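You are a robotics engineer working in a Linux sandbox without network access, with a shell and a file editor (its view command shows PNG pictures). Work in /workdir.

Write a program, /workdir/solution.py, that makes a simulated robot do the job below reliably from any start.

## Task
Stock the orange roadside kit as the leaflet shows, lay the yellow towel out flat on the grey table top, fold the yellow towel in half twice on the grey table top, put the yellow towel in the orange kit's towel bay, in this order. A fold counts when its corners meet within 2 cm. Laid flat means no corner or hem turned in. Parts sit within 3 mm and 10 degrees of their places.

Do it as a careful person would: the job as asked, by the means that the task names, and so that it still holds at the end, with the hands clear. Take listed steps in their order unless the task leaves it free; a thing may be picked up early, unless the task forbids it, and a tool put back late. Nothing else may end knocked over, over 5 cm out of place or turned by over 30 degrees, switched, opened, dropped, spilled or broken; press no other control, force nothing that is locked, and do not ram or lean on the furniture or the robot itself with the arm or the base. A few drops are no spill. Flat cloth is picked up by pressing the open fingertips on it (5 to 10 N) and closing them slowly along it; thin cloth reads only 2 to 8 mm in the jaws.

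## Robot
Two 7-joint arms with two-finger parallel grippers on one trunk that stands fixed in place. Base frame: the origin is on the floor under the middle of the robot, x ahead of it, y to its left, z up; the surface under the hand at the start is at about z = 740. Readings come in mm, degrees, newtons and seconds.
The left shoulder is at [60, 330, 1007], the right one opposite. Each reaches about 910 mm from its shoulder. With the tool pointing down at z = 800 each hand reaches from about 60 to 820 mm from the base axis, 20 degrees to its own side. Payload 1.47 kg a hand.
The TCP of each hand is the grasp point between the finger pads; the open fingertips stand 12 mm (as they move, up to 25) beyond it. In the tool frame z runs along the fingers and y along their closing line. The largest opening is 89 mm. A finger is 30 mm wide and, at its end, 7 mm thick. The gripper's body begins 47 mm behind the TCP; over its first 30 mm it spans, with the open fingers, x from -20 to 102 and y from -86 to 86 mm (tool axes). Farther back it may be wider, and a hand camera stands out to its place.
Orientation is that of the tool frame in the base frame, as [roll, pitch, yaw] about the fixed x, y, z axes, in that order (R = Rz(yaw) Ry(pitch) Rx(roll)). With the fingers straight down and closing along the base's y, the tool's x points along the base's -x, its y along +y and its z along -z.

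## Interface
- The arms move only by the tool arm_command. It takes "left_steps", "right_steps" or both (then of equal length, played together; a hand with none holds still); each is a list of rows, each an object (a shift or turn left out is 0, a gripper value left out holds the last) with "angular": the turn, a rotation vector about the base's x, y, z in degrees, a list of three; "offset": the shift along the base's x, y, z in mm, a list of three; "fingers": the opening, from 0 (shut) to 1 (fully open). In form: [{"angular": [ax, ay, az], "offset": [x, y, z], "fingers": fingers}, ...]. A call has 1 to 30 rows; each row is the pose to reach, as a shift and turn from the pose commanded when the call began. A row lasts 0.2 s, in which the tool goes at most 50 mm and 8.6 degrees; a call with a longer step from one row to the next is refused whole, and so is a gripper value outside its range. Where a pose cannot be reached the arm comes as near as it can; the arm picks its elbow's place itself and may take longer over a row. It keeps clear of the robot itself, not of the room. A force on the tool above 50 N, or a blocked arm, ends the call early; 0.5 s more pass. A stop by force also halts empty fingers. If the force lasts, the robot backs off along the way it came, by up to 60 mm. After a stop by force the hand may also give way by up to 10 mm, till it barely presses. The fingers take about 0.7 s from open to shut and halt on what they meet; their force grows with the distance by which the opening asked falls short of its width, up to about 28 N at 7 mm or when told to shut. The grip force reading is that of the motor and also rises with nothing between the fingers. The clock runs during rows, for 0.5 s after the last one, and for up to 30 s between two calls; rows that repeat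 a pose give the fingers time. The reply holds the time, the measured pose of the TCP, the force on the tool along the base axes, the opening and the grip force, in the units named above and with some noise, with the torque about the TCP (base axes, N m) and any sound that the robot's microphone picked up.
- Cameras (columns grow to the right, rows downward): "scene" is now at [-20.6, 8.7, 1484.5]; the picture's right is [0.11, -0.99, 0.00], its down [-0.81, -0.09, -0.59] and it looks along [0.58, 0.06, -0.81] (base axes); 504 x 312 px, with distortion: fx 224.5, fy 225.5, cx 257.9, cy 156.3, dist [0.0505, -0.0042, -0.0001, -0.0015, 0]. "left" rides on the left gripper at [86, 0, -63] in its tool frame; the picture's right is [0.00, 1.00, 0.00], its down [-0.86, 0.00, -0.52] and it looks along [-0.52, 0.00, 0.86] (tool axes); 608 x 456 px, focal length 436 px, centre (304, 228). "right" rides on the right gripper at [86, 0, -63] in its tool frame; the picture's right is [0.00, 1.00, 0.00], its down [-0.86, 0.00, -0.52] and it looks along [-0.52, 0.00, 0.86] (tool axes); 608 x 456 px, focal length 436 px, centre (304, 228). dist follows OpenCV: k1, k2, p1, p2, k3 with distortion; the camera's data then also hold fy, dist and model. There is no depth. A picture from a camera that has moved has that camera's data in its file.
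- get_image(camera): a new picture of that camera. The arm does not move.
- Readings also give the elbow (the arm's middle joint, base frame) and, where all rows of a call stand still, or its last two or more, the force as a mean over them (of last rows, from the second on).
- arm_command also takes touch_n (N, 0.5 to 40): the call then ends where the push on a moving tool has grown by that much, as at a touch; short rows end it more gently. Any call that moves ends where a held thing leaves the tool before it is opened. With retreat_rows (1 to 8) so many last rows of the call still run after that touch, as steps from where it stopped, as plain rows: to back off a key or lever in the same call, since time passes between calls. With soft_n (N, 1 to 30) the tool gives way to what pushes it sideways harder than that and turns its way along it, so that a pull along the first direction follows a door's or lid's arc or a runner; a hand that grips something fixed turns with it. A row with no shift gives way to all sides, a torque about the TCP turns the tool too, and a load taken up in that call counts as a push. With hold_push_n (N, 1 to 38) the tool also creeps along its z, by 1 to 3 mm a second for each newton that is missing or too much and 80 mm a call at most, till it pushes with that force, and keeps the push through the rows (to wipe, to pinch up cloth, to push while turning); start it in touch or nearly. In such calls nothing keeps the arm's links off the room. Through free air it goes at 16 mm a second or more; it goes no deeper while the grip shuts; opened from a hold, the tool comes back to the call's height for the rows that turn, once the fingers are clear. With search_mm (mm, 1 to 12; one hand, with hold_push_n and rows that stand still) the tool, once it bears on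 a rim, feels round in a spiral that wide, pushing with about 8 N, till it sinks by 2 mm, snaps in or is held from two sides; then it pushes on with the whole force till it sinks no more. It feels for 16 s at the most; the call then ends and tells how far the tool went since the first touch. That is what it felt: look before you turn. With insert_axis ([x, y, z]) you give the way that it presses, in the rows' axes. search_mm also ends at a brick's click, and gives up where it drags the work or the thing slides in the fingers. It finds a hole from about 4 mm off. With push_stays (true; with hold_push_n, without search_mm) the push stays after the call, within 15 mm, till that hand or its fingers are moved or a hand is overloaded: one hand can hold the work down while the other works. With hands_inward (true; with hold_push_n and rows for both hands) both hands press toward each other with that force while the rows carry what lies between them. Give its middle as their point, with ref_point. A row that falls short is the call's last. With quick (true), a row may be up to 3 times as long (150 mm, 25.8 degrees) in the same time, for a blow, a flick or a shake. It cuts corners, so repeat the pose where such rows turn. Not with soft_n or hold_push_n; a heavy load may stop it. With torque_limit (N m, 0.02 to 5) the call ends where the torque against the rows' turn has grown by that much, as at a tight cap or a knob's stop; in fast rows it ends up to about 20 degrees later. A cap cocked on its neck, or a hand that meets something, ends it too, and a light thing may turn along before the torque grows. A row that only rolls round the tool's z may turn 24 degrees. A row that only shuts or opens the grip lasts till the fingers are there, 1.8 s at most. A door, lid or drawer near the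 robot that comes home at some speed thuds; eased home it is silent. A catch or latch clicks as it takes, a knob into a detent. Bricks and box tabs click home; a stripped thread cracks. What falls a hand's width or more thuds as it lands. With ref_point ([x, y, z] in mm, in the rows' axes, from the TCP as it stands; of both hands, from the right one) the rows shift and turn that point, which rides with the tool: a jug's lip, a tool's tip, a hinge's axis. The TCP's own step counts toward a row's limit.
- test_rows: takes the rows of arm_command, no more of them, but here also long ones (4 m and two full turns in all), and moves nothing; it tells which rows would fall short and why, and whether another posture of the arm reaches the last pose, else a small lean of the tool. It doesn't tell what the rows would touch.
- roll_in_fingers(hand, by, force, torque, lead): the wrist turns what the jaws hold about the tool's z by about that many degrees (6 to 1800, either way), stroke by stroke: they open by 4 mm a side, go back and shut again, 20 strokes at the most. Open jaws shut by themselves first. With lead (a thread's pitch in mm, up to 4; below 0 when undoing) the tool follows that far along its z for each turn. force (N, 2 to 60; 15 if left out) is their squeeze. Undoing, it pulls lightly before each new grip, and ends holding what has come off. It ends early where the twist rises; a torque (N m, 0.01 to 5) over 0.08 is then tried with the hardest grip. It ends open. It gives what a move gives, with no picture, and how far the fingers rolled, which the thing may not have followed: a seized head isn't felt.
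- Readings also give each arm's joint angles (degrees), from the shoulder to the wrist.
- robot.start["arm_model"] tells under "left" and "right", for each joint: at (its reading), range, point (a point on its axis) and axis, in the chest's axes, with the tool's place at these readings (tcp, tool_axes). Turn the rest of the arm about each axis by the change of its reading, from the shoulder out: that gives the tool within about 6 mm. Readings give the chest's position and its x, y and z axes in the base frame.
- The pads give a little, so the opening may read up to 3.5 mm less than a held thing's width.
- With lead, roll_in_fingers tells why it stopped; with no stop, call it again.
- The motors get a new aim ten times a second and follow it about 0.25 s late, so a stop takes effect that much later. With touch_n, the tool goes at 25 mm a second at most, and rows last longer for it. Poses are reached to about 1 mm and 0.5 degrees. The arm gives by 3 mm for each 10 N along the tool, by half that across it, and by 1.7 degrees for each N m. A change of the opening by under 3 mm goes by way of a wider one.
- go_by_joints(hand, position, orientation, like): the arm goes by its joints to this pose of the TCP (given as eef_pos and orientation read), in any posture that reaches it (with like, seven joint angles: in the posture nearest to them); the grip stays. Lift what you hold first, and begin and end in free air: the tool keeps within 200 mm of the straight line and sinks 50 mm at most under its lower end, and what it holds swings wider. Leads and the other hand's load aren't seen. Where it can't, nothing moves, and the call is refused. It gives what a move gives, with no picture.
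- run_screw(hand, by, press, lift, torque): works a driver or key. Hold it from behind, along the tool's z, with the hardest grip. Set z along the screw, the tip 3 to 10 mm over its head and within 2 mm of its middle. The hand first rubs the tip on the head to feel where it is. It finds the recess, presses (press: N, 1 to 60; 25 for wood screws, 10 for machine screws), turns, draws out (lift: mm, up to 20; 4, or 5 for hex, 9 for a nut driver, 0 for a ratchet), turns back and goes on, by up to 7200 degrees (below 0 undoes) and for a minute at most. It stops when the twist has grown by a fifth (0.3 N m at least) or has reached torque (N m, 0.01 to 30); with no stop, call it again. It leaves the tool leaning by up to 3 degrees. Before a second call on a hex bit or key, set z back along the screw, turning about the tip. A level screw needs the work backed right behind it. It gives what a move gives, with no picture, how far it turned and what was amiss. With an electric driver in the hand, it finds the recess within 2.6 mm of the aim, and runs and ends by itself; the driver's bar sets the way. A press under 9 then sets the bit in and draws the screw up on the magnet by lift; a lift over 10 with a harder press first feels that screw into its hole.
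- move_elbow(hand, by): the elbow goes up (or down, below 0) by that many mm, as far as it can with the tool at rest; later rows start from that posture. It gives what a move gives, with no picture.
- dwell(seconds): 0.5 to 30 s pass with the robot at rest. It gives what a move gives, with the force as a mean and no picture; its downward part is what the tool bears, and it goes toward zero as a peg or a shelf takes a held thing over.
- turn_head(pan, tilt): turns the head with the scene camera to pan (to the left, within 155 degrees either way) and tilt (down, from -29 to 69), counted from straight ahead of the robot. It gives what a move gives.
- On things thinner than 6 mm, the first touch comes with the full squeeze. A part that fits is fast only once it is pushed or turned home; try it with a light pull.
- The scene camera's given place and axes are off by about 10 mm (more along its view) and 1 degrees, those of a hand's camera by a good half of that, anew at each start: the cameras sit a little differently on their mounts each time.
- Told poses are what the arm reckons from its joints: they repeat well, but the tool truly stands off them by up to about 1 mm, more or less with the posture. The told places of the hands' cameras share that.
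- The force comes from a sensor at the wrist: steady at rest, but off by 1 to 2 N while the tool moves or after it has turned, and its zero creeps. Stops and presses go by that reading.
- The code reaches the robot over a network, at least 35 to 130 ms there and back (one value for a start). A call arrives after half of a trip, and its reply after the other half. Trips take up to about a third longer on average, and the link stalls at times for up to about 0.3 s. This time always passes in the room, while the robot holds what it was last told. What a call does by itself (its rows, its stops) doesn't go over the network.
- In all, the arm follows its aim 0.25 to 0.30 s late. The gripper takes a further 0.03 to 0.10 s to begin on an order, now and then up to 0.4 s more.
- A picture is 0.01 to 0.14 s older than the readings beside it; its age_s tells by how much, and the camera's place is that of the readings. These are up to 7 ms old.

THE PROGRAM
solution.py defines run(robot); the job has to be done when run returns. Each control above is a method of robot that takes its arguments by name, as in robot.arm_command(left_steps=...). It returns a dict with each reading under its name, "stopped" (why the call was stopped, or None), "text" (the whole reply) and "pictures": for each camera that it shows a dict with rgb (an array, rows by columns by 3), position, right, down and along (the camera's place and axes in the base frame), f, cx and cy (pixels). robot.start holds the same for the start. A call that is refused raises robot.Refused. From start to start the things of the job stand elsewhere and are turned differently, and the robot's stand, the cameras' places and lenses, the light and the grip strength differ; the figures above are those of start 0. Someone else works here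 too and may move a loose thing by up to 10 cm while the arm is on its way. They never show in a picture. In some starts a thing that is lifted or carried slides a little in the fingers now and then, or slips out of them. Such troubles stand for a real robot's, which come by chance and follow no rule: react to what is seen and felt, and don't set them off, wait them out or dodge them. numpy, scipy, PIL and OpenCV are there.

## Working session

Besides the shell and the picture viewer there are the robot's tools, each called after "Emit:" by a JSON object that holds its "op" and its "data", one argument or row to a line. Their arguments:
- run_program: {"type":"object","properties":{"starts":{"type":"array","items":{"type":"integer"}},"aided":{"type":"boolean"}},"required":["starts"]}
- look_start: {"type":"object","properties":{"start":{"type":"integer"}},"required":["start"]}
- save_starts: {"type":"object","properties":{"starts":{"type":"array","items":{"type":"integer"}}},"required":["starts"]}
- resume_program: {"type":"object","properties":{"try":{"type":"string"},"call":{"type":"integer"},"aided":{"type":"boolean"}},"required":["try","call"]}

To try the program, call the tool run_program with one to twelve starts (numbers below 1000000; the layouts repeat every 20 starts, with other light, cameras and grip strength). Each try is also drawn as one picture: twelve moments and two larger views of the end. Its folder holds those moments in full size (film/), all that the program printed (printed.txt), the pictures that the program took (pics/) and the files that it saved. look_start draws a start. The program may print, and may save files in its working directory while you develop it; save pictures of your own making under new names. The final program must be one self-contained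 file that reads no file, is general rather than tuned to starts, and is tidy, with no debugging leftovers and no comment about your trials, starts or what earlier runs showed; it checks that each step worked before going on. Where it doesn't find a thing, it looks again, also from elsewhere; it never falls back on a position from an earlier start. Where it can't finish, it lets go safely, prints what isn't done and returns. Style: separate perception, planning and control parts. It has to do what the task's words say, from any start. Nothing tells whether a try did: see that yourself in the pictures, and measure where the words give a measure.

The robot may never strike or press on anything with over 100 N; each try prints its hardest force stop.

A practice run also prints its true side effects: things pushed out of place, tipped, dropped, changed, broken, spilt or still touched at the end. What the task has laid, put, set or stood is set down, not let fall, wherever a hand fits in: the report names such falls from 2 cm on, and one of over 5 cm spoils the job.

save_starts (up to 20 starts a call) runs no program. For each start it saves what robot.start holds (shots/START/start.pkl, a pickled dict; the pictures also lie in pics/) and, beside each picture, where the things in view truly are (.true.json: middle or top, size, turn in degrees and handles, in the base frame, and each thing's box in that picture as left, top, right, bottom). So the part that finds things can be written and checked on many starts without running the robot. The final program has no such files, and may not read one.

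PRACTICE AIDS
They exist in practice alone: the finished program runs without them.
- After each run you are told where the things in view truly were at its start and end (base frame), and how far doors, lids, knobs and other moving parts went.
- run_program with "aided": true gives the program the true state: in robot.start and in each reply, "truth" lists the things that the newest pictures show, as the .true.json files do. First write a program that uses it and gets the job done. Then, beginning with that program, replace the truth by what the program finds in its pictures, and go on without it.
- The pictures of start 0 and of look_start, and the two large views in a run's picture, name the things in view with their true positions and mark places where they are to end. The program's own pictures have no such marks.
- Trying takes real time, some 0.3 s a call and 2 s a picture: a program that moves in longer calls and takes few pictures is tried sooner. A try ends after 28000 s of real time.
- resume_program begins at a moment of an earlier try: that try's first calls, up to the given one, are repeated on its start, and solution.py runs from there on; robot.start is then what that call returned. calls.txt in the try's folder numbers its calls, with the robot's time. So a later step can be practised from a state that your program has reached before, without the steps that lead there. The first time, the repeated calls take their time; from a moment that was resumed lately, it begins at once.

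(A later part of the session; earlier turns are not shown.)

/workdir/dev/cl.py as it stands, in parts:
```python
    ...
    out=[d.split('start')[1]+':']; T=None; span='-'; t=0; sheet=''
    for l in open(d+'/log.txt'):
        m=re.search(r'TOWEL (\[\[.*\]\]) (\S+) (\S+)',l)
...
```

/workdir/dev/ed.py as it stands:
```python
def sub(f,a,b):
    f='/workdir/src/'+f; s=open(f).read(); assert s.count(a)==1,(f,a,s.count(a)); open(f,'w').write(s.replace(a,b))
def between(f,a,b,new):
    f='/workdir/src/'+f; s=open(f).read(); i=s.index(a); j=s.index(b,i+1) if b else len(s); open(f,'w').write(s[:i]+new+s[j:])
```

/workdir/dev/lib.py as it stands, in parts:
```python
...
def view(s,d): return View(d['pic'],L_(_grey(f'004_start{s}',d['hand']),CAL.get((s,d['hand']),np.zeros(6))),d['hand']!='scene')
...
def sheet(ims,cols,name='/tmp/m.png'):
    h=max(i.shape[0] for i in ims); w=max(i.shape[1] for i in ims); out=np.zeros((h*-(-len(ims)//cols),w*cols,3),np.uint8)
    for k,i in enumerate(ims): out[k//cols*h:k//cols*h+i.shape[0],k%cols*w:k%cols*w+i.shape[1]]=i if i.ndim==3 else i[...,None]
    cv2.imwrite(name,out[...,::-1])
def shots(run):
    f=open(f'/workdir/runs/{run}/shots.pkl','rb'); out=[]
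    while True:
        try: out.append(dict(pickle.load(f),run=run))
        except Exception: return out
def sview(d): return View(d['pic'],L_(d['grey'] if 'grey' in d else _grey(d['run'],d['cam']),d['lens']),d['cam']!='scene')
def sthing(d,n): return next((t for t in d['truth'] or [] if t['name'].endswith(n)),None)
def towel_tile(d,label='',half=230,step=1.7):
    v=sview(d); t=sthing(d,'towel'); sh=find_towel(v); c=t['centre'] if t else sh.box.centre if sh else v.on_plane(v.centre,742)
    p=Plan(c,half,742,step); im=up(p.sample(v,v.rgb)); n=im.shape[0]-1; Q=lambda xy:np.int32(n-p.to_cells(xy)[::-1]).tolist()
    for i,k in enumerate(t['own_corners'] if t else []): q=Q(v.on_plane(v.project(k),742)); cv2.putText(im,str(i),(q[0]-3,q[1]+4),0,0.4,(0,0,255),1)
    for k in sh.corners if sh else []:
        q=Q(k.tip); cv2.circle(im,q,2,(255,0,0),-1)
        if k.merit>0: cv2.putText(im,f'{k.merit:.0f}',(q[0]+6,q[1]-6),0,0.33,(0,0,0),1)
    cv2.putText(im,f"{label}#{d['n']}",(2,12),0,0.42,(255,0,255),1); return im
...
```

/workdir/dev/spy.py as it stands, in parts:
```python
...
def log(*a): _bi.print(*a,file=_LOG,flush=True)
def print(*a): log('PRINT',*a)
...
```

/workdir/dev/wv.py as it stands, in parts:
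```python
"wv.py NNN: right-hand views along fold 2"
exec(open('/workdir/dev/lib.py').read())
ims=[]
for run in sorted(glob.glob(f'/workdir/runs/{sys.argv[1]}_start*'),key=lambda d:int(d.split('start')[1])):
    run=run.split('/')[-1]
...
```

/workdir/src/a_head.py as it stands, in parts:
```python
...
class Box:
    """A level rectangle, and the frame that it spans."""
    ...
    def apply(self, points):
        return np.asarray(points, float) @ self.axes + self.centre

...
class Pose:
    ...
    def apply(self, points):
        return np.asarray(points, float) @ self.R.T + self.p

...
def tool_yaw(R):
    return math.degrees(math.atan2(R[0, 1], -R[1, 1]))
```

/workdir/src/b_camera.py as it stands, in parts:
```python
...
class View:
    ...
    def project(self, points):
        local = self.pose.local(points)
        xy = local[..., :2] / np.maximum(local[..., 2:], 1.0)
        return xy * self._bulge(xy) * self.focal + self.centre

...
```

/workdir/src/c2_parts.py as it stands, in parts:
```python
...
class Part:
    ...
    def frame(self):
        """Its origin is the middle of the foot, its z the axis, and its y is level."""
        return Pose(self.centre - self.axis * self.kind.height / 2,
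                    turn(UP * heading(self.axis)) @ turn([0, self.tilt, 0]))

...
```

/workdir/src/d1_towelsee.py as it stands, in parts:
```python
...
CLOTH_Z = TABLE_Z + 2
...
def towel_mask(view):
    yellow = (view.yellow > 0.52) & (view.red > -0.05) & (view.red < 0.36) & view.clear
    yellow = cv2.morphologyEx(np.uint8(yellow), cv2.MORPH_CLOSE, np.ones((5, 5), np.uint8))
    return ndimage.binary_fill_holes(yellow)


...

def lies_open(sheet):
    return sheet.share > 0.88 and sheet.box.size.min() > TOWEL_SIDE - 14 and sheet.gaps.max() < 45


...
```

Emit:
{"op": "run_program", "data": {
  "starts": [6,26,46,66,86,106,126,146,10,50,70,90],
  "aided": true
}}

```text
start 6: the program ran to its end; ended at 303 s after 178 calls; force stops 0; side effects: none; picture: runs/056_start6/film.png
truly, at the start (base frame, mm): green grease pot middle [456.0, -196.0, 767.0], turned 120.0 degrees; red tape roll middle [792.0, -237.0, 749.0], turned 77.0 degrees; spare wheel bearing middle [727.0, -320.0, 750.0], turned -34.0 degrees; yellow paste bottle middle [445.0, -412.0, 774.0], turned 178.0 degrees; gold wheel nut middle [516.0, -391.0, 755.0], turned 69.0 degrees; gold wheel nut middle [371.0, -321.0, 764.0], turned -61.0 degrees; gold wheel nut middle [675.0, -130.0, 755.0], turned 51.0 degrees; blue penlight middle [690.0, -398.0, 778.0], turned 30.0 degrees; yellow towel middle [468.0, 3.0, 755.0], its own corners [[546.0, 80.0, 741.0], [539.0, -78.0, 741.0], [451.0, -109.0, 741.0], [393.0, 37.0, 742.0]], 37% lying open; grey table top top [670.0, 45.0, 740.0], turned -90.0 degrees; orange kit's towel bay top [457.0, 355.0, 744.0], turned -90.0 degrees; orange kit tray middle [522.0, 355.0, 750.0], turned -90.0 degrees; roadside kit leaflet middle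 [841.0, 95.0, 873.0], turned -89.0 degrees
truly, at the end (base frame, mm): green grease pot middle [456.0, -196.0, 767.0], turned 120.0 degrees; red tape roll middle [792.0, -237.0, 749.0], turned 77.0 degrees; spare wheel bearing middle [727.0, -320.0, 750.0], turned -34.0 degrees; yellow paste bottle middle [445.0, -412.0, 774.0], turned 178.0 degrees; gold wheel nut middle [516.0, -391.0, 755.0], turned 69.0 degrees; gold wheel nut middle [371.0, -321.0, 764.0], turned -61.0 degrees; gold wheel nut middle [675.0, -130.0, 755.0], turned 51.0 degrees; blue penlight middle [690.0, -398.0, 778.0], turned 30.0 degrees; yellow towel middle [426.0, 7.0, 744.0], its own corners [[356.0, -66.0, 743.0], [357.0, -56.0, 741.0], [362.0, -62.0, 746.0], [357.0, -66.0, 744.0]], 27% lying open; orange kit's towel bay top [457.0, 355.0, 744.0], turned -90.0 degrees; spares board middle [510.0, -255.0, 744.0], turned -90.0 degrees

start 26: the program ran to its end; ended at 300 s after 182 calls; force stops 0; side effects: none; picture: runs/056_start26/film.png
truly, at the start (base frame, mm): green grease pot middle [456.0, -196.0, 767.0], turned 120.0 degrees; red tape roll middle [792.0, -237.0, 749.0], turned 77.0 degrees; spare wheel bearing middle [727.0, -320.0, 750.0], turned -34.0 degrees; yellow paste bottle middle [445.0, -412.0, 774.0], turned 178.0 degrees; gold wheel nut middle [516.0, -391.0, 755.0], turned 69.0 degrees; gold wheel nut middle [371.0, -321.0, 764.0], turned -61.0 degrees; gold wheel nut middle [675.0, -130.0, 755.0], turned 51.0 degrees; blue penlight middle [690.0, -398.0, 778.0], turned 30.0 degrees; yellow towel middle [468.0, 3.0, 755.0], its own corners [[546.0, 80.0, 741.0], [539.0, -78.0, 741.0], [451.0, -109.0, 741.0], [393.0, 37.0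, 742.0]], 37% lying open; grey table top top [670.0, 45.0, 740.0], turned -90.0 degrees; orange kit's towel bay top [457.0, 355.0, 744.0], turned -90.0 degrees; spares board middle [510.0, -255.0, 744.0], turned -90.0 degrees; orange kit tray middle [522.0, 355.0, 750.0], turned -90.0 degrees
truly, at the end (base frame, mm): green grease pot middle [456.0, -196.0, 767.0], turned 120.0 degrees; red tape roll middle [792.0, -237.0, 749.0], turned 77.0 degrees; spare wheel bearing middle [727.0, -320.0, 750.0], turned -34.0 degrees; yellow paste bottle middle [445.0, -412.0, 774.0], turned 178.0 degrees; gold wheel nut middle [516.0, -391.0, 755.0], turned 69.0 degrees; gold wheel nut middle [371.0, -321.0, 764.0], turned -61.0 degrees; gold wheel nut middle [675.0, -130.0, 755.0], turned 51.0 degrees; blue penlight middle [690.0, -398.0, 778.0], turned 30.0 degrees; yellow towel middle [425.0, 7.0, 744.0], its own corners [[360.0, -69.0, 742.0], [356.0, -60.0, 741.0], [357.0, -63.0, 744.0], [360.0, -69.0, 743.0]], 27% lying open; orange kit's towel bay top [457.0, 355.0, 744.0], turned -90.0 degrees; spares board middle [510.0, -255.0, 744.0], turned -90.0 degrees

start 46: the program ran to its end; ended at 348 s after 215 calls; force stops 0; side effects: none; picture: runs/056_start46/film.png
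truly, at the start (base frame, mm): green grease pot middle [456.0, -196.0, 767.0], turned 120.0 degrees; red tape roll middle [792.0, -237.0, 749.0], turned 77.0 degrees; spare wheel bearing middle [727.0, -320.0, 750.0], turned -34.0 degrees; yellow paste bottle middle [445.0, -412.0, 774.0], turned 178.0 degrees; gold wheel nut middle [516.0, -391.0, 755.0], turned 69.0 degrees; gold wheel nut middle [371.0, -321.0, 764.0], turned -61.0 degrees; gold wheel nut middle [675.0, -130.0, 755.0], turned 51.0 degrees; blue penlight middle [690.0, -398.0, 778.0], turned 30.0 degrees; yellow towel middle [468.0, 3.0, 755.0], its own corners [[546.0, 80.0, 741.0], [539.0, -78.0, 741.0], [451.0, -109.0, 741.0], [393.0, 37.0, 742.0]], 37% lying open; grey table top top [670.0, 45.0, 740.0], turned -90.0 degrees; orange kit's towel bay top [457.0, 355.0, 744.0], turned -90.0 degrees; spares board middle [510.0, -255.0, 744.0], turned -90.0 degrees; orange kit tray middle [522.0, 355.0, 750.0], turned -90.0 degrees
truly, at the end (base frame, mm): green grease pot middle [456.0, -196.0, 767.0], turned 120.0 degrees; red tape roll middle [792.0, -237.0, 749.0], turned 77.0 degrees; spare wheel bearing middle [727.0, -320.0, 750.0], turned -34.0 degrees; yellow paste bottle middle [445.0, -412.0, 774.0], turned 178.0 degrees; gold wheel nut middle [516.0, -391.0, 755.0], turned 69.0 degrees; gold wheel nut middle [371.0, -321.0, 764.0], turned -61.0 degrees; gold wheel nut middle [675.0, -130.0, 755.0], turned 51.0 degrees; blue penlight middle [690.0, -398.0, 778.0], turned 30.0 degrees; yellow towel middle [508.0, 45.0, 750.0], its own corners [[453.0, 142.0, 741.0], [448.0, 125.0, 742.0], [404.0, 49.0, 747.0], [423.0, -28.0, 741.0]], 31% lying open; grey table top top [670.0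, 45.0, 740.0], turned -90.0 degrees; orange kit's towel bay top [457.0, 355.0, 744.0], turned -90.0 degrees; orange kit tray middle [522.0, 355.0, 750.0], turned -90.0 degrees; spares board middle [510.0, -255.0, 744.0], turned -90.0 degrees

start 66: the program ran to its end; ended at 290 s after 175 calls; force stops 0; side effects: none; picture: runs/056_start66/film.png
truly, at the start (base frame, mm): green grease pot middle [456.0, -196.0, 767.0], turned 120.0 degrees; red tape roll middle [792.0, -237.0, 749.0], turned 77.0 degrees; spare wheel bearing middle [727.0, -320.0, 750.0], turned -34.0 degrees; yellow paste bottle middle [445.0, -412.0, 774.0], turned 178.0 degrees; gold wheel nut middle [516.0, -391.0, 755.0], turned 69.0 degrees; gold wheel nut middle [371.0, -321.0, 764.0], turned -61.0 degrees; gold wheel nut middle [675.0, -130.0, 755.0], turned 51.0 degrees; blue penlight middle [690.0, -398.0, 778.0], turned 30.0 degrees; yellow towel middle [468.0, 3.0, 755.0], its own corners [[546.0, 80.0, 741.0], [539.0, -78.0, 741.0], [451.0, -109.0, 741.0], [393.0, 37.0, 742.0]], 37% lying open; grey table top top [670.0, 45.0, 740.0], turned -90.0 degrees; orange kit's towel bay top [457.0, 355.0, 744.0], turned -90.0 degrees; orange kit tray middle [522.0, 355.0, 750.0], turned -90.0 degrees
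truly, at the end (base frame, mm): green grease pot middle [456.0, -196.0, 767.0], turned 120.0 degrees; red tape roll middle [792.0, -237.0, 749.0], turned 77.0 degrees; spare wheel bearing middle [727.0, -320.0, 750.0], turned -34.0 degrees; yellow paste bottle middle [445.0, -412.0, 774.0], turned 178.0 degrees; gold wheel nut middle [516.0, -391.0, 755.0], turned 69.0 degrees; gold wheel nut middle [371.0, -321.0, 764.0], turned -61.0 degrees; gold wheel nut middle [675.0, -130.0, 755.0], turned 51.0 degrees; blue penlight middle [690.0, -398.0, 778.0], turned 30.0 degrees; yellow towel middle [427.0, 5.0, 744.0], its own corners [[359.0, -68.0, 743.0], [360.0, -59.0, 741.0], [363.0, -62.0, 746.0], [362.0, -70.0, 743.0]], 27% lying open; orange kit's towel bay top [457.0, 355.0, 744.0], turned -90.0 degrees; spares board middle [510.0, -255.0, 744.0], turned -90.0 degrees

start 86: the program ran to its end; ended at 346 s after 204 calls; force stops 0; side effects: none; picture: runs/056_start86/film.png
truly, at the start (base frame, mm): green grease pot middle [456.0, -196.0, 767.0], turned 120.0 degrees; red tape roll middle [792.0, -237.0, 749.0], turned 77.0 degrees; spare wheel bearing middle [727.0, -320.0, 750.0], turned -34.0 degrees; yellow paste bottle middle [445.0, -412.0, 774.0], turned 178.0 degrees; gold wheel nut middle [516.0, -391.0, 755.0], turned 69.0 degrees; gold wheel nut middle [371.0, -321.0, 764.0], turned -61.0 degrees; gold wheel nut middle [675.0, -130.0, 755.0], turned 51.0 degrees; blue penlight middle [690.0, -398.0, 778.0], turned 30.0 degrees; yellow towel middle [468.0, 3.0, 755.0], its own corners [[546.0, 80.0, 741.0], [539.0, -78.0, 741.0], [451.0, -109.0, 741.0], [393.0, 37.0, 742.0]], 37% lying open; grey table top top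 [670.0, 45.0, 740.0], turned -90.0 degrees; orange kit's towel bay top [457.0, 355.0, 744.0], turned -90.0 degrees; orange kit tray middle [522.0, 355.0, 750.0], turned -90.0 degrees; spares board middle [510.0, -255.0, 744.0], turned -90.0 degrees; roadside kit leaflet middle [841.0, 95.0, 873.0], turned -89.0 degrees
truly, at the end (base frame, mm): green grease pot middle [456.0, -196.0, 767.0], turned 120.0 degrees; red tape roll middle [792.0, -237.0, 749.0], turned 77.0 degrees; spare wheel bearing middle [727.0, -320.0, 750.0], turned -34.0 degrees; yellow paste bottle middle [445.0, -412.0, 774.0], turned 178.0 degrees; gold wheel nut middle [516.0, -391.0, 755.0], turned 69.0 degrees; gold wheel nut middle [371.0, -321.0, 764.0], turned -61.0 degrees; gold wheel nut middle [675.0, -130.0, 755.0], turned 51.0 degrees; blue penlight middle [690.0, -398.0, 778.0], turned 30.0 degrees; yellow towel middle [495.0, 40.0, 742.0], its own corners [[429.0, -105.0, 741.0], [425.0, -107.0, 744.0], [429.0, 189.0, 743.0], [429.0, 188.0, 741.0]], 51% lying open; grey table top top [670.0, 45.0, 740.0], turned -90.0 degrees; orange kit's towel bay top [457.0, 355.0, 744.0], turned -90.0 degrees; orange kit tray middle [522.0, 355.0, 750.0], turned -90.0 degrees; spares board middle [510.0, -255.0, 744.0], turned -90.0 degrees; roadside kit leaflet middle [841.0, 95.0, 873.0], turned -89.0 degrees

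start 106: the program ran to its end; ended at 346 s after 201 calls; force stops 0; side effects: none; picture: runs/056_start106/film.png
truly, at the start (base frame, mm): green grease pot middle [456.0, -196.0, 767.0], turned 120.0 degrees; red tape roll middle [792.0, -237.0, 749.0], turned 77.0 degrees; spare wheel bearing middle [727.0, -320.0, 750.0], turned -34.0 degrees; yellow paste bottle middle [445.0, -412.0, 774.0], turned 178.0 degrees; gold wheel nut middle [516.0, -391.0, 755.0], turned 69.0 degrees; gold wheel nut middle [371.0, -321.0, 764.0], turned -61.0 degrees; gold wheel nut middle [675.0, -130.0, 755.0], turned 51.0 degrees; blue penlight middle [690.0, -398.0, 778.0], turned 30.0 degrees; yellow towel middle [468.0, 3.0, 755.0], its own corners [[546.0, 80.0, 741.0], [539.0, -78.0, 741.0], [451.0, -109.0, 741.0], [393.0, 37.0, 742.0]], 37% lying open; grey table top top [670.0, 45.0, 740.0], turned -90.0 degrees; orange kit's towel bay top [457.0, 355.0, 744.0], turned -90.0 degrees; orange kit tray middle [522.0, 355.0, 750.0], turned -90.0 degrees; spares board middle [510.0, -255.0, 744.0], turned -90.0 degrees; roadside kit leaflet middle [841.0, 95.0, 873.0], turned -89.0 degrees
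truly, at the end (base frame, mm): green grease pot middle [456.0, -196.0, 767.0], turned 120.0 degrees; red tape roll middle [792.0, -237.0, 749.0], turned 77.0 degrees; spare wheel bearing middle [727.0, -320.0, 750.0], turned -34.0 degrees; yellow paste bottle middle [445.0, -412.0, 774.0], turned 178.0 degrees; gold wheel nut middle [516.0, -391.0, 755.0], turned 69.0 degrees; gold wheel nut middle [371.0, -321.0, 764.0], turned -61.0 degrees; gold wheel nut middle [675.0, -130.0, 755.0], turned 51.0 degrees; blue penlight middle [690.0, -398.0, 778.0], turned 30.0 degrees; yellow towel middle [426.0, 5.0, 744.0], its own corners [[358.0, -66.0, 747.0], [360.0, -70.0, 745.0], [362.0, -70.0, 743.0], [357.0, -57.0, 741.0]], 27% lying open; grey table top top [670.0, 45.0, 740.0], turned -90.0 degrees; orange kit's towel bay top [457.0, 355.0, 744.0], turned -90.0 degrees; orange kit tray middle [522.0, 355.0, 750.0], turned -90.0 degrees; spares board middle [510.0, -255.0, 744.0], turned -90.0 degrees

start 126: the program ran to its end; ended at 333 s after 207 calls; force stops 0; side effects: none; picture: runs/056_start126/film.png
truly, at the start (base frame, mm): green grease pot middle [456.0, -196.0, 767.0], turned 120.0 degrees; red tape roll middle [792.0, -237.0, 749.0], turned 77.0 degrees; spare wheel bearing middle [727.0, -320.0, 750.0], turned -34.0 degrees; yellow paste bottle middle [445.0, -412.0, 774.0], turned 178.0 degrees; gold wheel nut middle [516.0, -391.0, 755.0], turned 69.0 degrees; gold wheel nut middle [371.0, -321.0, 764.0], turned -61.0 degrees; gold wheel nut middle [675.0, -130.0, 755.0], turned 51.0 degrees; blue penlight middle [690.0, -398.0, 778.0], turned 30.0 degrees; yellow towel middle [468.0, 3.0, 755.0], its own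 corners [[546.0, 80.0, 741.0], [539.0, -78.0, 741.0], [451.0, -109.0, 741.0], [393.0, 37.0, 742.0]], 37% lying open; grey table top top [670.0, 45.0, 740.0], turned -90.0 degrees; orange kit's towel bay top [457.0, 355.0, 744.0], turned -90.0 degrees; spares board middle [510.0, -255.0, 744.0], turned -90.0 degrees; orange kit tray middle [522.0, 355.0, 750.0], turned -90.0 degrees
truly, at the end (base frame, mm): green grease pot middle [456.0, -196.0, 767.0], turned 120.0 degrees; red tape roll middle [792.0, -237.0, 749.0], turned 77.0 degrees; spare wheel bearing middle [727.0, -320.0, 750.0], turned -34.0 degrees; yellow paste bottle middle [445.0, -412.0, 774.0], turned 178.0 degrees; gold wheel nut middle [516.0, -391.0, 755.0], turned 69.0 degrees; gold wheel nut middle [371.0, -321.0, 764.0], turned -61.0 degrees; gold wheel nut middle [675.0, -130.0, 755.0], turned 51.0 degrees; blue penlight middle [690.0, -398.0, 778.0], turned 30.0 degrees; yellow towel middle [427.0, 3.0, 746.0], its own corners [[359.0, -70.0, 741.0], [353.0, -54.0, 741.0], [358.0, -64.0, 744.0], [356.0, -66.0, 741.0]], 26% lying open; grey table top top [670.0, 45.0, 740.0], turned -90.0 degrees; orange kit's towel bay top [457.0, 355.0, 744.0], turned -90.0 degrees; orange kit tray middle [522.0, 355.0, 750.0], turned -90.0 degrees; spares board middle [510.0, -255.0, 744.0], turned -90.0 degrees

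start 146: the program ran to its end; ended at 323 s after 206 calls; force stops 0; side effects: none; picture: runs/056_start146/film.png
truly, at the start (base frame, mm): green grease pot middle [456.0, -196.0, 767.0], turned 120.0 degrees; red tape roll middle [792.0, -237.0, 749.0], turned 77.0 degrees; spare wheel bearing middle [727.0, -320.0, 750.0], turned -34.0 degrees; yellow paste bottle middle [445.0, -412.0, 774.0], turned 178.0 degrees; gold wheel nut middle [516.0, -391.0, 755.0], turned 69.0 degrees; gold wheel nut middle [371.0, -321.0, 764.0], turned -61.0 degrees; gold wheel nut middle [675.0, -130.0, 755.0], turned 51.0 degrees; blue penlight middle [690.0, -398.0, 778.0], turned 30.0 degrees; yellow towel middle [468.0, 3.0, 755.0], its own corners [[546.0, 80.0, 741.0], [539.0, -78.0, 741.0], [451.0, -109.0, 741.0], [393.0, 37.0, 742.0]], 37% lying open; grey table top top [670.0, 45.0, 740.0], turned -90.0 degrees; orange kit's towel bay top [457.0, 355.0, 744.0], turned -90.0 degrees; spares board middle [510.0, -255.0, 744.0], turned -90.0 degrees; orange kit tray middle [522.0, 355.0, 750.0], turned -90.0 degrees
truly, at the end (base frame, mm): green grease pot middle [456.0, -196.0, 767.0], turned 120.0 degrees; red tape roll middle [792.0, -237.0, 749.0], turned 77.0 degrees; spare wheel bearing middle [727.0, -320.0, 750.0], turned -34.0 degrees; yellow paste bottle middle [445.0, -412.0, 774.0], turned 178.0 degrees; gold wheel nut middle [516.0, -391.0, 755.0], turned 69.0 degrees; gold wheel nut middle [371.0, -321.0, 764.0], turned -61.0 degrees; gold wheel nut middle [675.0, -130.0, 755.0], turned 51.0 degrees; blue penlight middle [690.0, -398.0, 778.0], turned 30.0 degrees; yellow towel middle [463.0, 46.0, 750.0], its own corners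 [[401.0, 135.0, 741.0], [388.0, 109.0, 741.0], [366.0, -5.0, 749.0], [396.0, -55.0, 741.0]], 33% lying open; grey table top top [670.0, 45.0, 740.0], turned -90.0 degrees; orange kit's towel bay top [457.0, 355.0, 744.0], turned -90.0 degrees; orange kit tray middle [522.0, 355.0, 750.0], turned -90.0 degrees; spares board middle [510.0, -255.0, 744.0], turned -90.0 degrees

start 10: the program ran to its end; ended at 345 s after 219 calls; force stops 0; side effects: rk towel is still touched; picture: runs/056_start10/film.png
truly, at the start (base frame, mm): green grease pot middle [312.0, -256.0, 764.0], turned -8.0 degrees; red tape roll middle [522.0, -519.0, 749.0], turned 96.0 degrees; spare wheel bearing middle [620.0, -326.0, 756.0], turned -131.0 degrees; yellow paste bottle middle [604.0, -496.0, 774.0], turned 63.0 degrees; gold wheel nut middle [419.0, -475.0, 755.0], turned -121.0 degrees; gold wheel nut middle [431.0, -364.0, 764.0], turned -80.0 degrees; gold wheel nut middle [641.0, -217.0, 755.0], turned -47.0 degrees; blue penlight middle [371.0, -519.0, 778.0], turned 18.0 degrees; yellow towel middle [486.0, -63.0, 754.0], its own corners [[509.0, 43.0, 741.0], [605.0, -84.0, 741.0], [531.0, -170.0, 741.0], [427.0, -82.0, 741.0]], 38% lying open; grey table top top [620.0, -55.0, 740.0], turned -90.0 degrees; orange kit's towel bay top [407.0, 255.0, 744.0], turned -90.0 degrees; spares board middle [460.0, -355.0, 744.0], turned -90.0 degrees; orange kit tray middle [472.0, 255.0, 750.0], turned -90.0 degrees; roadside kit leaflet middle [781.0, -172.0, 873.0], turned -89.0 degrees
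truly, at the end (base frame, mm): green grease pot middle [312.0, -256.0, 764.0], turned -8.0 degrees; red tape roll middle [522.0, -519.0, 749.0], turned 96.0 degrees; spare wheel bearing middle [620.0, -326.0, 756.0], turned -131.0 degrees; yellow paste bottle middle [604.0, -496.0, 774.0], turned 63.0 degrees; gold wheel nut middle [419.0, -475.0, 755.0], turned -121.0 degrees; gold wheel nut middle [431.0, -364.0, 764.0], turned -80.0 degrees; gold wheel nut middle [641.0, -217.0, 755.0], turned -47.0 degrees; blue penlight middle [371.0, -519.0, 778.0], turned 18.0 degrees; yellow towel middle [466.0, -58.0, 743.0], its own corners [[398.0, 70.0, 742.0], [392.0, -171.0, 743.0], [393.0, -187.0, 741.0], [402.0, 69.0, 741.0]], 45% lying open; grey table top top [620.0, -55.0, 740.0], turned -90.0 degrees; orange kit's towel bay top [407.0, 255.0, 744.0], turned -90.0 degrees; roadside kit leaflet middle [781.0, -172.0, 873.0], turned -89.0 degrees; spares board middle [460.0, -355.0, 744.0], turned -90.0 degrees; orange kit tray middle [472.0, 255.0, 750.0], turned -90.0 degrees

start 50: the program ran to its end; ended at 347 s after 215 calls; force stops 0; side effects: rk towel is still touched; picture: runs/056_start50/film.png
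truly, at the start (base frame, mm): green grease pot middle [312.0, -256.0, 764.0], turned -8.0 degrees; red tape roll middle [522.0, -519.0, 749.0], turned 96.0 degrees; spare wheel bearing middle [620.0, -326.0, 756.0], turned -131.0 degrees; yellow paste bottle middle [604.0, -496.0, 774.0], turned 63.0 degrees; gold wheel nut middle [419.0, -475.0, 755.0], turned -121.0 degrees; gold wheel nut middle [431.0, -364.0, 764.0], turned -80.0 degrees; gold wheel nut middle [641.0, -217.0, 755.0], turned -47.0 degrees; blue penlight middle [371.0, -519.0, 778.0], turned 18.0 degrees; yellow towel middle [486.0, -63.0, 754.0], its own corners [[509.0, 43.0, 741.0], [605.0, -84.0, 741.0], [531.0, -170.0, 741.0], [427.0, -82.0, 741.0]], 38% lying open; grey table top top [620.0, -55.0, 740.0], turned -90.0 degrees; orange kit's towel bay top [407.0, 255.0, 744.0], turned -90.0 degrees; spares board middle [460.0, -355.0, 744.0], turned -90.0 degrees; roadside kit leaflet middle [781.0, -172.0, 873.0], turned -89.0 degrees; orange kit tray middle [472.0, 255.0, 750.0], turned -90.0 degrees
truly, at the end (base frame, mm): green grease pot middle [312.0, -256.0, 764.0], turned -8.0 degrees; red tape roll middle [522.0, -519.0, 749.0], turned 96.0 degrees; spare wheel bearing middle [620.0, -326.0, 756.0], turned -131.0 degrees; yellow paste bottle middle [604.0, -496.0, 774.0], turned 63.0 degrees; gold wheel nut middle [419.0, -475.0, 755.0], turned -121.0 degrees; gold wheel nut middle [431.0, -364.0, 764.0], turned -80.0 degrees; gold wheel nut middle [636.0, -211.0, 755.0], turned -63.0 degrees; blue penlight middle [371.0, -519.0, 778.0], turned 18.0 degrees; yellow towel middle [459.0, -61.0, 743.0], its own corners [[320.0, 92.0, 741.0], [315.0, -206.0, 741.0], [572.0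, -207.0, 741.0], [573.0, 80.0, 741.0]], 91% lying open; grey table top top [620.0, -55.0, 740.0], turned -90.0 degrees; orange kit's towel bay top [407.0, 255.0, 744.0], turned -90.0 degrees; spares board middle [460.0, -355.0, 744.0], turned -90.0 degrees; orange kit tray middle [472.0, 255.0, 750.0], turned -90.0 degrees; roadside kit leaflet middle [781.0, -172.0, 873.0], turned -89.0 degrees

start 70: the program ran to its end; ended at 346 s after 195 calls; force stops 0; side effects: rk towel is still touched; picture: runs/056_start70/film.png
truly, at the start (base frame, mm): green grease pot middle [312.0, -256.0, 764.0], turned -8.0 degrees; red tape roll middle [522.0, -519.0, 749.0], turned 96.0 degrees; spare wheel bearing middle [620.0, -326.0, 756.0], turned -131.0 degrees; yellow paste bottle middle [604.0, -496.0, 774.0], turned 63.0 degrees; gold wheel nut middle [419.0, -475.0, 755.0], turned -121.0 degrees; gold wheel nut middle [431.0, -364.0, 764.0], turned -80.0 degrees; gold wheel nut middle [641.0, -217.0, 755.0], turned -47.0 degrees; blue penlight middle [371.0, -519.0, 778.0], turned 18.0 degrees; yellow towel middle [486.0, -63.0, 754.0], its own corners [[509.0, 43.0, 741.0], [605.0, -84.0, 741.0], [531.0, -170.0, 741.0], [427.0, -82.0, 741.0]], 38% lying open; grey table top top [620.0, -55.0, 740.0], turned -90.0 degrees; orange kit's towel bay top [407.0, 255.0, 744.0], turned -90.0 degrees; spares board middle [460.0, -355.0, 744.0], turned -90.0 degrees; orange kit tray middle [472.0, 255.0, 750.0], turned -90.0 degrees; roadside kit leaflet middle [781.0, -172.0, 873.0], turned -89.0 degrees
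truly, at the end (base frame, mm): green grease pot middle [312.0, -256.0, 764.0], turned -8.0 degrees; red tape roll middle [522.0, -519.0, 749.0], turned 96.0 degrees; spare wheel bearing middle [620.0, -326.0, 756.0], turned -131.0 degrees; yellow paste bottle middle [604.0, -496.0, 774.0], turned 63.0 degrees; gold wheel nut middle [419.0, -475.0, 755.0], turned -121.0 degrees; gold wheel nut middle [431.0, -364.0, 764.0], turned -80.0 degrees; gold wheel nut middle [641.0, -217.0, 755.0], turned -47.0 degrees; blue penlight middle [371.0, -519.0, 778.0], turned 18.0 degrees; yellow towel middle [306.0, -62.0, 949.0], its own corners [[311.0, 88.0, 808.0], [316.0, -207.0, 808.0], [308.0, -211.0, 1031.0], [304.0, 67.0, 1049.0]], 11% lying open; grey table top top [620.0, -55.0, 740.0], turned -90.0 degrees; orange kit's towel bay top [407.0, 255.0, 744.0], turned -90.0 degrees; spares board middle [460.0, -355.0, 744.0], turned -90.0 degrees; orange kit tray middle [472.0, 255.0, 750.0], turned -90.0 degrees

start 90: the program ran to its end; ended at 346 s after 205 calls; force stops 0; side effects: none; picture: runs/056_start90/film.png
truly, at the start (base frame, mm): green grease pot middle [312.0, -256.0, 764.0], turned -8.0 degrees; red tape roll middle [522.0, -519.0, 749.0], turned 96.0 degrees; spare wheel bearing middle [620.0, -326.0, 756.0], turned -131.0 degrees; yellow paste bottle middle [604.0, -496.0, 774.0], turned 63.0 degrees; gold wheel nut middle [419.0, -475.0, 755.0], turned -121.0 degrees; gold wheel nut middle [431.0, -364.0, 764.0], turned -80.0 degrees; gold wheel nut middle [641.0, -217.0, 755.0], turned -47.0 degrees; blue penlight middle [371.0, -519.0, 778.0], turned 18.0 degrees; yellow towel middle [486.0, -63.0, 754.0],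 its own corners [[509.0, 43.0, 741.0], [605.0, -84.0, 741.0], [531.0, -170.0, 741.0], [427.0, -82.0, 741.0]], 38% lying open; grey table top top [620.0, -55.0, 740.0], turned -90.0 degrees; orange kit's towel bay top [407.0, 255.0, 744.0], turned -90.0 degrees; orange kit tray middle [472.0, 255.0, 750.0], turned -90.0 degrees; spares board middle [460.0, -355.0, 744.0], turned -90.0 degrees; roadside kit leaflet middle [781.0, -172.0, 873.0], turned -89.0 degrees
truly, at the end (base frame, mm): green grease pot middle [312.0, -256.0, 764.0], turned -8.0 degrees; red tape roll middle [522.0, -519.0, 749.0], turned 96.0 degrees; spare wheel bearing middle [620.0, -326.0, 756.0], turned -131.0 degrees; yellow paste bottle middle [604.0, -496.0, 774.0], turned 63.0 degrees; gold wheel nut middle [419.0, -475.0, 755.0], turned -121.0 degrees; gold wheel nut middle [431.0, -364.0, 764.0], turned -80.0 degrees; gold wheel nut middle [641.0, -217.0, 755.0], turned -47.0 degrees; blue penlight middle [371.0, -519.0, 778.0], turned 18.0 degrees; yellow towel middle [392.0, -41.0, 749.0], its own corners [[314.0, -98.0, 741.0], [308.0, -100.0, 742.0], [390.0, -147.0, 741.0], [410.0, -88.0, 741.0]], 30% lying open; grey table top top [620.0, -55.0, 740.0], turned -90.0 degrees; orange kit's towel bay top [407.0, 255.0, 744.0], turned -90.0 degrees; spares board middle [460.0, -355.0, 744.0], turned -90.0 degrees; orange kit tray middle [472.0, 255.0, 750.0], turned -90.0 degrees
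```

```bash
cd /workdir; python3 dev/cl.py 056 | sed -E 's/p52\([^)]*\) //g' | cut -c1-200; cat > dev/pv.py <<'E'
"pv.py NNN: right-hand views of the fold-2 pinch"
exec(open('/workdir/dev/lib.py').read())
ims=[]; C=10
for run in sorted(glob.glob(f'/workdir/runs/{sys.argv[1]}_start*'),key=lambda d:int(d.split('start')[1])):
    L=open(run+'/log.txt').read(); run=run.split('/')[-1]; v=L.split('VARIANT ')[1].split()[0]
    D=[d for d in shots(run) if d['stack']==['fold:2']][:C]
    for d in D:
        t=sthing(d,'towel'); y=np.sort(np.array(t['own_corners'])[:,1]) if t else np.zeros(4)
        im=cv2.resize(d['pic']['rgb'][200:370,185:425].copy(),(170,120)); cv2.putText(im,f"{run.split('start')[1]} v{v} {d['read']['left_width']} {d['read']['right_width']} t{(295-(y[2]+y[3]-y[0]-y[1])/2)/2:.0f}",(2,12),0,.42,(255,0,255),1); ims.append(im)
    if D: ims+=[ims[-1]*0]*(-len(ims)%C)
sheet(ims,C)
E
python3 dev/pv.py 056
```

```text
6: V1 D S246F S257 FLAT@117 1.0 p50(l2.8,r2.4) F1 [-1,0][-1,-2] REACH#155 p41(l4.0,r6.4) F2 <10> dx6 dy10 dz5 [TIMEUP] 302.4s/1142
10: V0 D S260F S260 S258 W FLAT@161 0.98 p50(l3.0,r3.0) F1 [1,8][-4,5] REACH#208 REACH#209 REACH#210 REACH#211 [TIMEUP] 345.4s/1259
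26: V0 D S251F S259 FLAT@119 1.0 p50(l3.1,r3.1) F1 [-3,-1][-2,0] p41(l3.5,r7.7) F2 <10> dx4 dy9 dz3 [TIMEUP] 300.4s/1109
46: V1 D S252F S262 FLAT@121 1.0 p50(l3.1,r3.1) F1 [-2,-3][-2,-3] REACH#158 REACH#171 REACH#172 REACH#173 REACH#174 REACH#189 REACH#190 REACH#191 REACH#192 STOP#195(stopped in row 1 (left) REACH#197 R
50: V1 D S274F p52(l2.4,r21.3)! S274 S242 W W S260F [TIMEUP] 346.5s/1245
66: V1 D S237F S255 FLAT@117 1.0 p50(l2.9,r2.9) F1 [0,2][-2,-4] REACH#153 p41(l3.2,r6.7) F2 <11> dx4 dy11 dz5 [TIMEUP] 289.7s/1122
70: V1 D S304F S255 W W S255F [TIMEUP] 346.4s/1125
86: V0 D S248F D S278F S260 W FLAT@188 0.99 p50(l2.7,r2.7) [TIMEUP] 345.5s/1197
90: V1 D S259F S253 FLAT@119 0.99 p50(l2.4,r2.8) F1 [-2,8][0,6] p41(l3.8,r2.4) [TIMEUP] 345.9s/1370
106: V1 D S164F S227 S257 FLAT@145 1.0 p50(l2.9,r2.9) F1 [-1,-3][-1,-2] REACH#180 p41(l3.1,r7.2) [TIMEUP] 346.4s/1341
126: V0 D S250F S258 FLAT@115 1.0 p50(l2.9,r2.9) F1 [-2,-4][-1,-3] REACH#164 REACH#165 REACH#166 REACH#167 REACH#178 REACH#179 REACH#180 REACH#181 REACH#186 REACH#187 REACH#188 REACH#189 REACH#190 REA
146: V0 D S252F S260 FLAT@117 1.0 p50(l2.9,r3.1) F1 [1,-4][-1,-4] REACH#163 REACH#164 REACH#165 REACH#166 REACH#179 REACH#180 REACH#181 REACH#182 STOP#196(stopped in row 1 (left) p41(l3.1,r13.3) STOP#
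```

View /tmp/m.png

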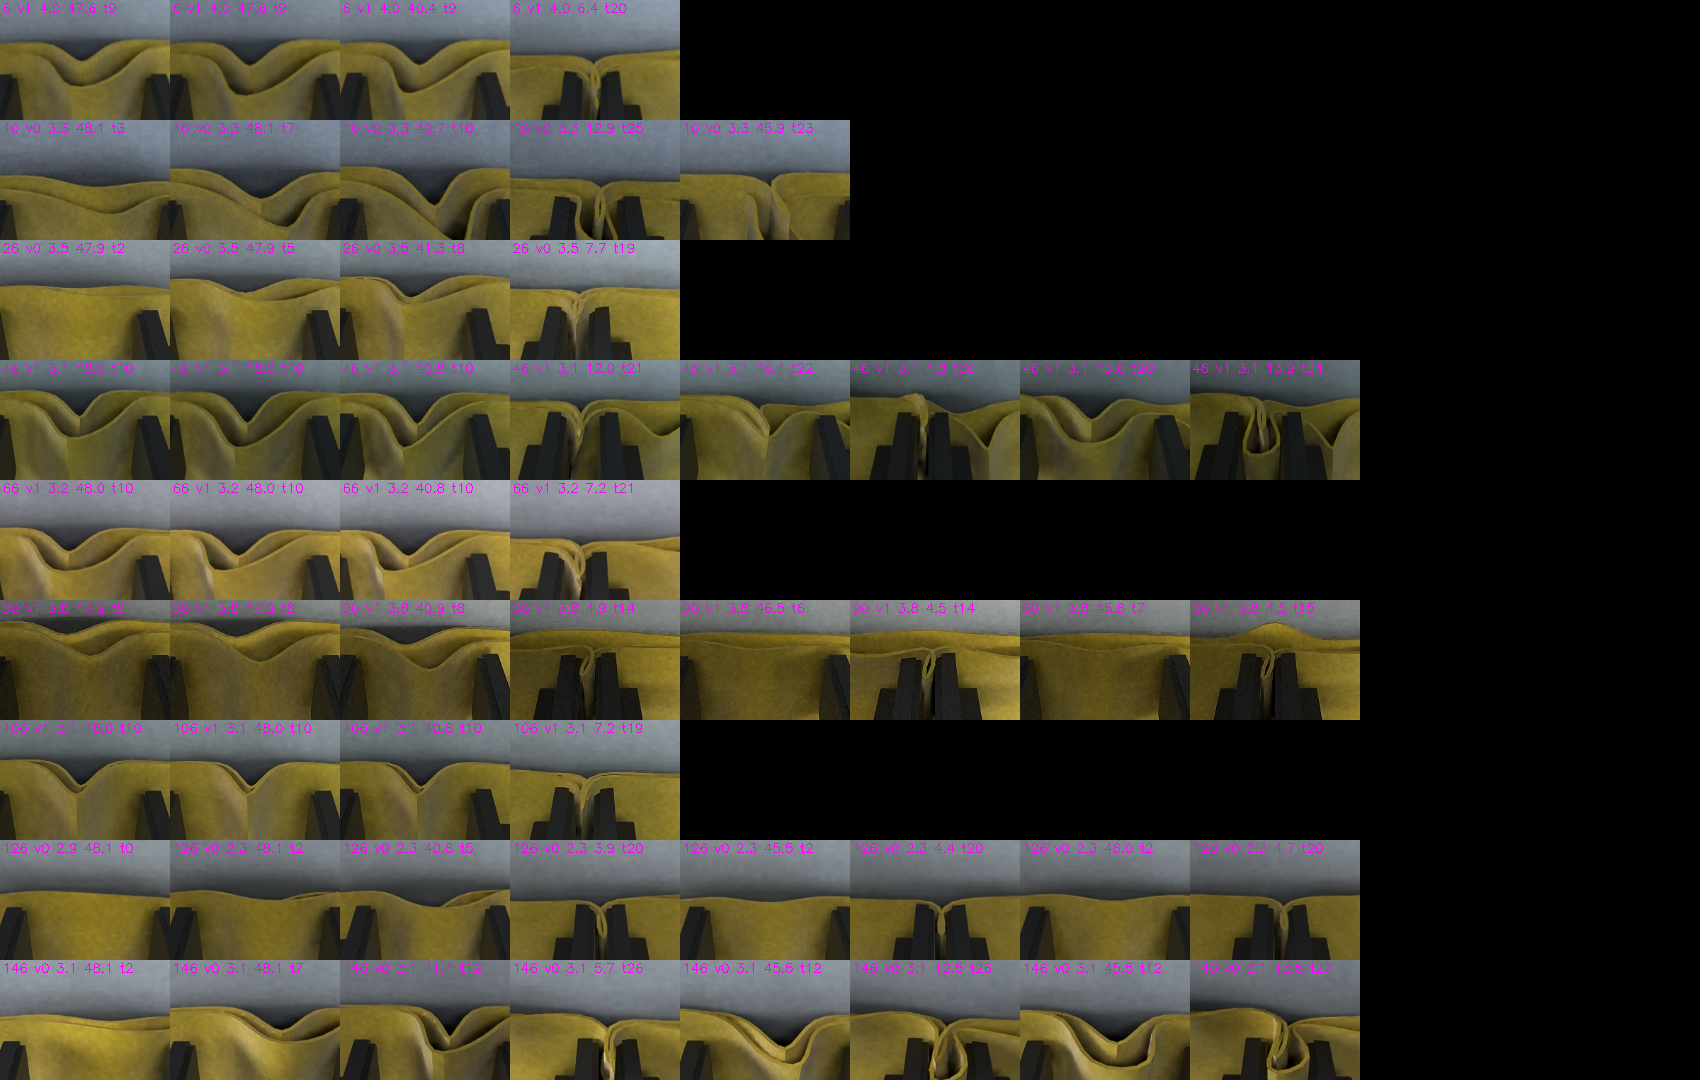

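```bash
cd /workdir && grep -h "out of reach" runs/056_start146/log.txt runs/056_start6/log.txt | sed -n '1,2p;$p' | cut -c1-520; sed -n 1,75p src/b_camera.py | grep -nE "def |class |\"\"\""; cat > /tmp/t.py <<'E'
exec(open('/workdir/dev/lib.py').read())
def find_arch(view, frame):
    ahead, aside = np.arange(4, 50, 0.5), np.arange(-45, 45.1, 0.5)
    points = frame.apply(np.dstack(np.meshgrid(ahead, aside)))
    pixels = view.project(np.dstack([points, np.full(points.shape[:2], CLOTH_Z)]))
    cloth = cv2.remap(np.uint8(towel_mask(view)), np.float32(pixels), None, cv2.INTER_NEAREST)
    hem = ndimage.gaussian_filter1d((cloth * ahead).max(axis=1), 2)
    notch = np.minimum(np.maximum.accumulate(hem), np.maximum.accumulate(hem[::-1])[::-1]) - hem
    return notch.max(), aside[notch.argmax()], hem.max(), cloth
ims=[]
for run in sorted(glob.glob('/workdir/runs/05[456]_start*')):
    run=run.split('/')[-1]; out=''
    D=[d for d in shots(run) if d['stack']==['fold:2']]
    for d,e in zip(D,D[1:]):
        if d['read']['right_width']>30 and e['read']['right_width']<20:
            r=d['read']; R=Rotation.from_euler('xyz',r['right_orientation'],degrees=True).as_matrix(); t=sthing(d,'towel'); y=np.sort(np.array(t['own_corners'])[:,1])
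            n,a,h,c=find_arch(sview(d),Box(np.array(r['right_eef_pos'][:2]),tool_yaw(R))); ims.append(c.T[::-1]*200+30)
            print(run,f"op{r['right_width']:.0f} tk{(295-(y[2]+y[3]-y[0]-y[1])/2)/2:.0f} notch {n:.1f} at {a:+.1f} hem {h:.1f} -> w{e['read']['right_width']}"); break
sheet(ims,9)
E
python3 /tmp/t.py
```

```text
  # 163 arm 265.1 958 r p[465.9,37.2,768.2] F[0.2,-0.3,1.3] w27.6 M[0.04,0.05,0.06] o[179.7,0.5,-179.1] j[15,34,29,109,-24,41,-122] hold_=8.5  {'right hand out of reach, approached as far as the arm can': "row 1 (row 1: the arm would meet the robot's body; short by 0.0 mm and 0.0 degrees)"}
  # 164 arm 266.1 965 r p[465.9,37.2,768.1] F[0.1,-0.3,0.3] w45.5 M[0.02,0.04,0.06] o[179.7,0.5,-179.1] j[15,34,29,109,-24,41,-122] hold_=8.5  {'right hand out of reach, approached as far as the arm can': "row 1 (row 1: the arm would meet the robot's body; short by 0.0 mm and 0.0 degrees)"}
  # 155 arm 257.2 893 l p[582.8,39.3,767.3] F[-0.7,0.4,4.0] w4.0 M[0.09,0.07,-0.01] o[-179.7,-1.3,-0.3] j[-7,50,45,94,-44,53,55]  {'left hand out of reach, approached as far as the arm can': 'row 1 (row 1: the arm would meet the other arm; short by 3.0 mm and 7.0 degrees)'}
5:def ramp(values, low, high):
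24:def log_colours(rgb):
25:    """Log brightness, and the tint as log(R/G) and log(G/B)."""
30:def prevailing_grey(light, tint, guess, tolerance):
35:class Lens:
36:    """A camera's colour cast, and the error of its mount: a shift and a turn in its own axes."""
38:    def __init__(self, picture):
43:class View:
44:    """A picture with the corrected pose of its camera."""
46:    def __init__(self, picture, lens, on_hand=True):
60:    def correct(self, error):
63:    def _not_fingers(self):
64:        """Everything but the dark open fingers in the picture's lower corners."""
73:    def hide(self, points):
74:        """Treat what a body covers in the picture as unseen."""
054_start10 op43 tk9 notch 14.9 at +0.5 hem 17.0 -> w5.9
054_start15 op37 tk8 notch 11.7 at -2.5 hem 20.5 -> w6.9
054_start26 op43 tk10 notch 7.6 at +0.0 hem 22.5 -> w7.3
054_start50 op43 tk7 notch 6.0 at -1.5 hem 18.9 -> w5.9
054_start55 op43 tk9 notch 10.2 at -3.0 hem 17.2 -> w5.5
054_start6 op37 tk10 notch 0.0 at -45.0 hem 0.0 -> w7.2
054_start66 op37 tk14 notch 4.2 at -25.0 hem 20.0 -> w8.0
054_start70 op43 tk3 notch 2.0 at -13.5 hem 17.5 -> w3.2
054_start75 op36 tk2 notch 0.0 at -45.0 hem 15.5 -> w2.7
055_start10 op39 tk9 notch 11.1 at +2.5 hem 19.1 -> w5.2
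055_start26 op39 tk10 notch 8.2 at +1.0 hem 22.5 -> w7.7
055_start35 op39 tk8 notch 10.0 at +7.5 hem 18.5 -> w7.0
055_start46 op39 tk5 notch 4.9 at +16.0 hem 15.4 -> w3.1
055_start50 op39 tk12 notch 9.1 at -1.5 hem 16.0 -> w13.3
055_start66 op39 tk2 notch 5.5 at -36.5 hem 9.0 -> w2.4
055_start70 op39 tk8 notch 9.9 at -0.5 hem 18.1 -> w7.1
055_start75 op39 tk10 notch 8.8 at -1.5 hem 17.5 -> w7.1
056_start10 op41 tk10 notch 15.6 at -1.5 hem 21.0 -> w12.9
056_start106 op41 tk10 notch 10.7 at -2.0 hem 21.0 -> w7.2
056_start126 op41 tk5 notch 8.0 at -1.0 hem 14.5 -> w3.9
056_start146 op41 tk12 notch 12.3 at -5.0 hem 21.0 -> w5.7
056_start26 op41 tk8 notch 8.7 at +1.0 hem 23.0 -> w7.7
056_start46 op41 tk10 notch 13.1 at -0.5 hem 19.5 -> w12.0
056_start6 op40 tk9 notch 0.0 at -45.0 hem 0.0 -> w6.4
056_start66 op41 tk10 notch 4.4 at -33.0 hem 14.1 -> w7.2
056_start90 op41 tk8 notch 6.7 at +6.0 hem 20.8 -> w4.9
```

```bash
cd /workdir
python3 - <<'E'
exec(open('/workdir/dev/ed.py').read())
sub('d1_towelsee.py','def lies_open(sheet):','''def arch_depth(view, frame):
    """How deep a notch an arch makes in the outline of a hem that runs across just ahead of a frame's origin."""
    ahead, aside = np.arange(2, 50, 0.5), np.arange(-45, 45.1, 0.5)
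    points = frame.apply(np.dstack(np.meshgrid(ahead, aside)))
    pixels = view.project(np.dstack([points, np.full(points.shape[:2], CLOTH_Z)]))
    cloth = cv2.remap(np.uint8(view.yellow > 0.6), np.float32(pixels), None, cv2.INTER_NEAREST)
    hem = ndimage.median_filter((cloth * ahead).max(axis=1), 7)
    notch = np.minimum(np.maximum.accumulate(hem), np.maximum.accumulate(hem[::-1])[::-1]) - hem
    return float(notch[np.abs(aside) < 10].max())


def lies_open(sheet):''')
E
sed -i -e 's/n,a,h,c=find_arch(\(.*\)); ims.append.*/n=arch_depth(\1); a=h=0/' -e '/^sheet/d' /tmp/t.py; python3 /tmp/t.py | sed 's/ at.*->//' | paste - - | column -t
```

```text
bash: column: command not found
```

```bash
cd /workdir && python3 /tmp/t.py | sed 's/ at.*->//; s/start//' | paste - - -
```

```text
054_10 op43 tk9 notch 13.0 w5.9	054_15 op37 tk8 notch 11.5 w6.9	054_26 op43 tk10 notch 8.0 w7.3
054_50 op43 tk7 notch 6.5 w5.9	054_55 op43 tk9 notch 10.0 w5.5	054_6 op37 tk10 notch 20.5 w7.2
054_66 op37 tk14 notch 18.0 w8.0	054_70 op43 tk3 notch 1.5 w3.2	054_75 op36 tk2 notch 0.0 w2.7
055_10 op39 tk9 notch 11.0 w5.2	055_26 op39 tk10 notch 8.5 w7.7	055_35 op39 tk8 notch 10.0 w7.0
055_46 op39 tk5 notch 3.0 w3.1	055_50 op39 tk12 notch 10.0 w13.3	055_66 op39 tk2 notch 3.5 w2.4
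055_70 op39 tk8 notch 10.0 w7.1	055_75 op39 tk10 notch 9.0 w7.1	056_10 op41 tk10 notch 16.0 w12.9
056_106 op41 tk10 notch 11.0 w7.2	056_126 op41 tk5 notch 8.0 w3.9	056_146 op41 tk12 notch 12.0 w5.7
056_26 op41 tk8 notch 8.5 w7.7	056_46 op41 tk10 notch 13.5 w12.0	056_6 op40 tk9 notch 19.5 w6.4
056_66 op41 tk10 notch 17.5 w7.2	056_90 op41 tk8 notch 7.0 w4.9	
```

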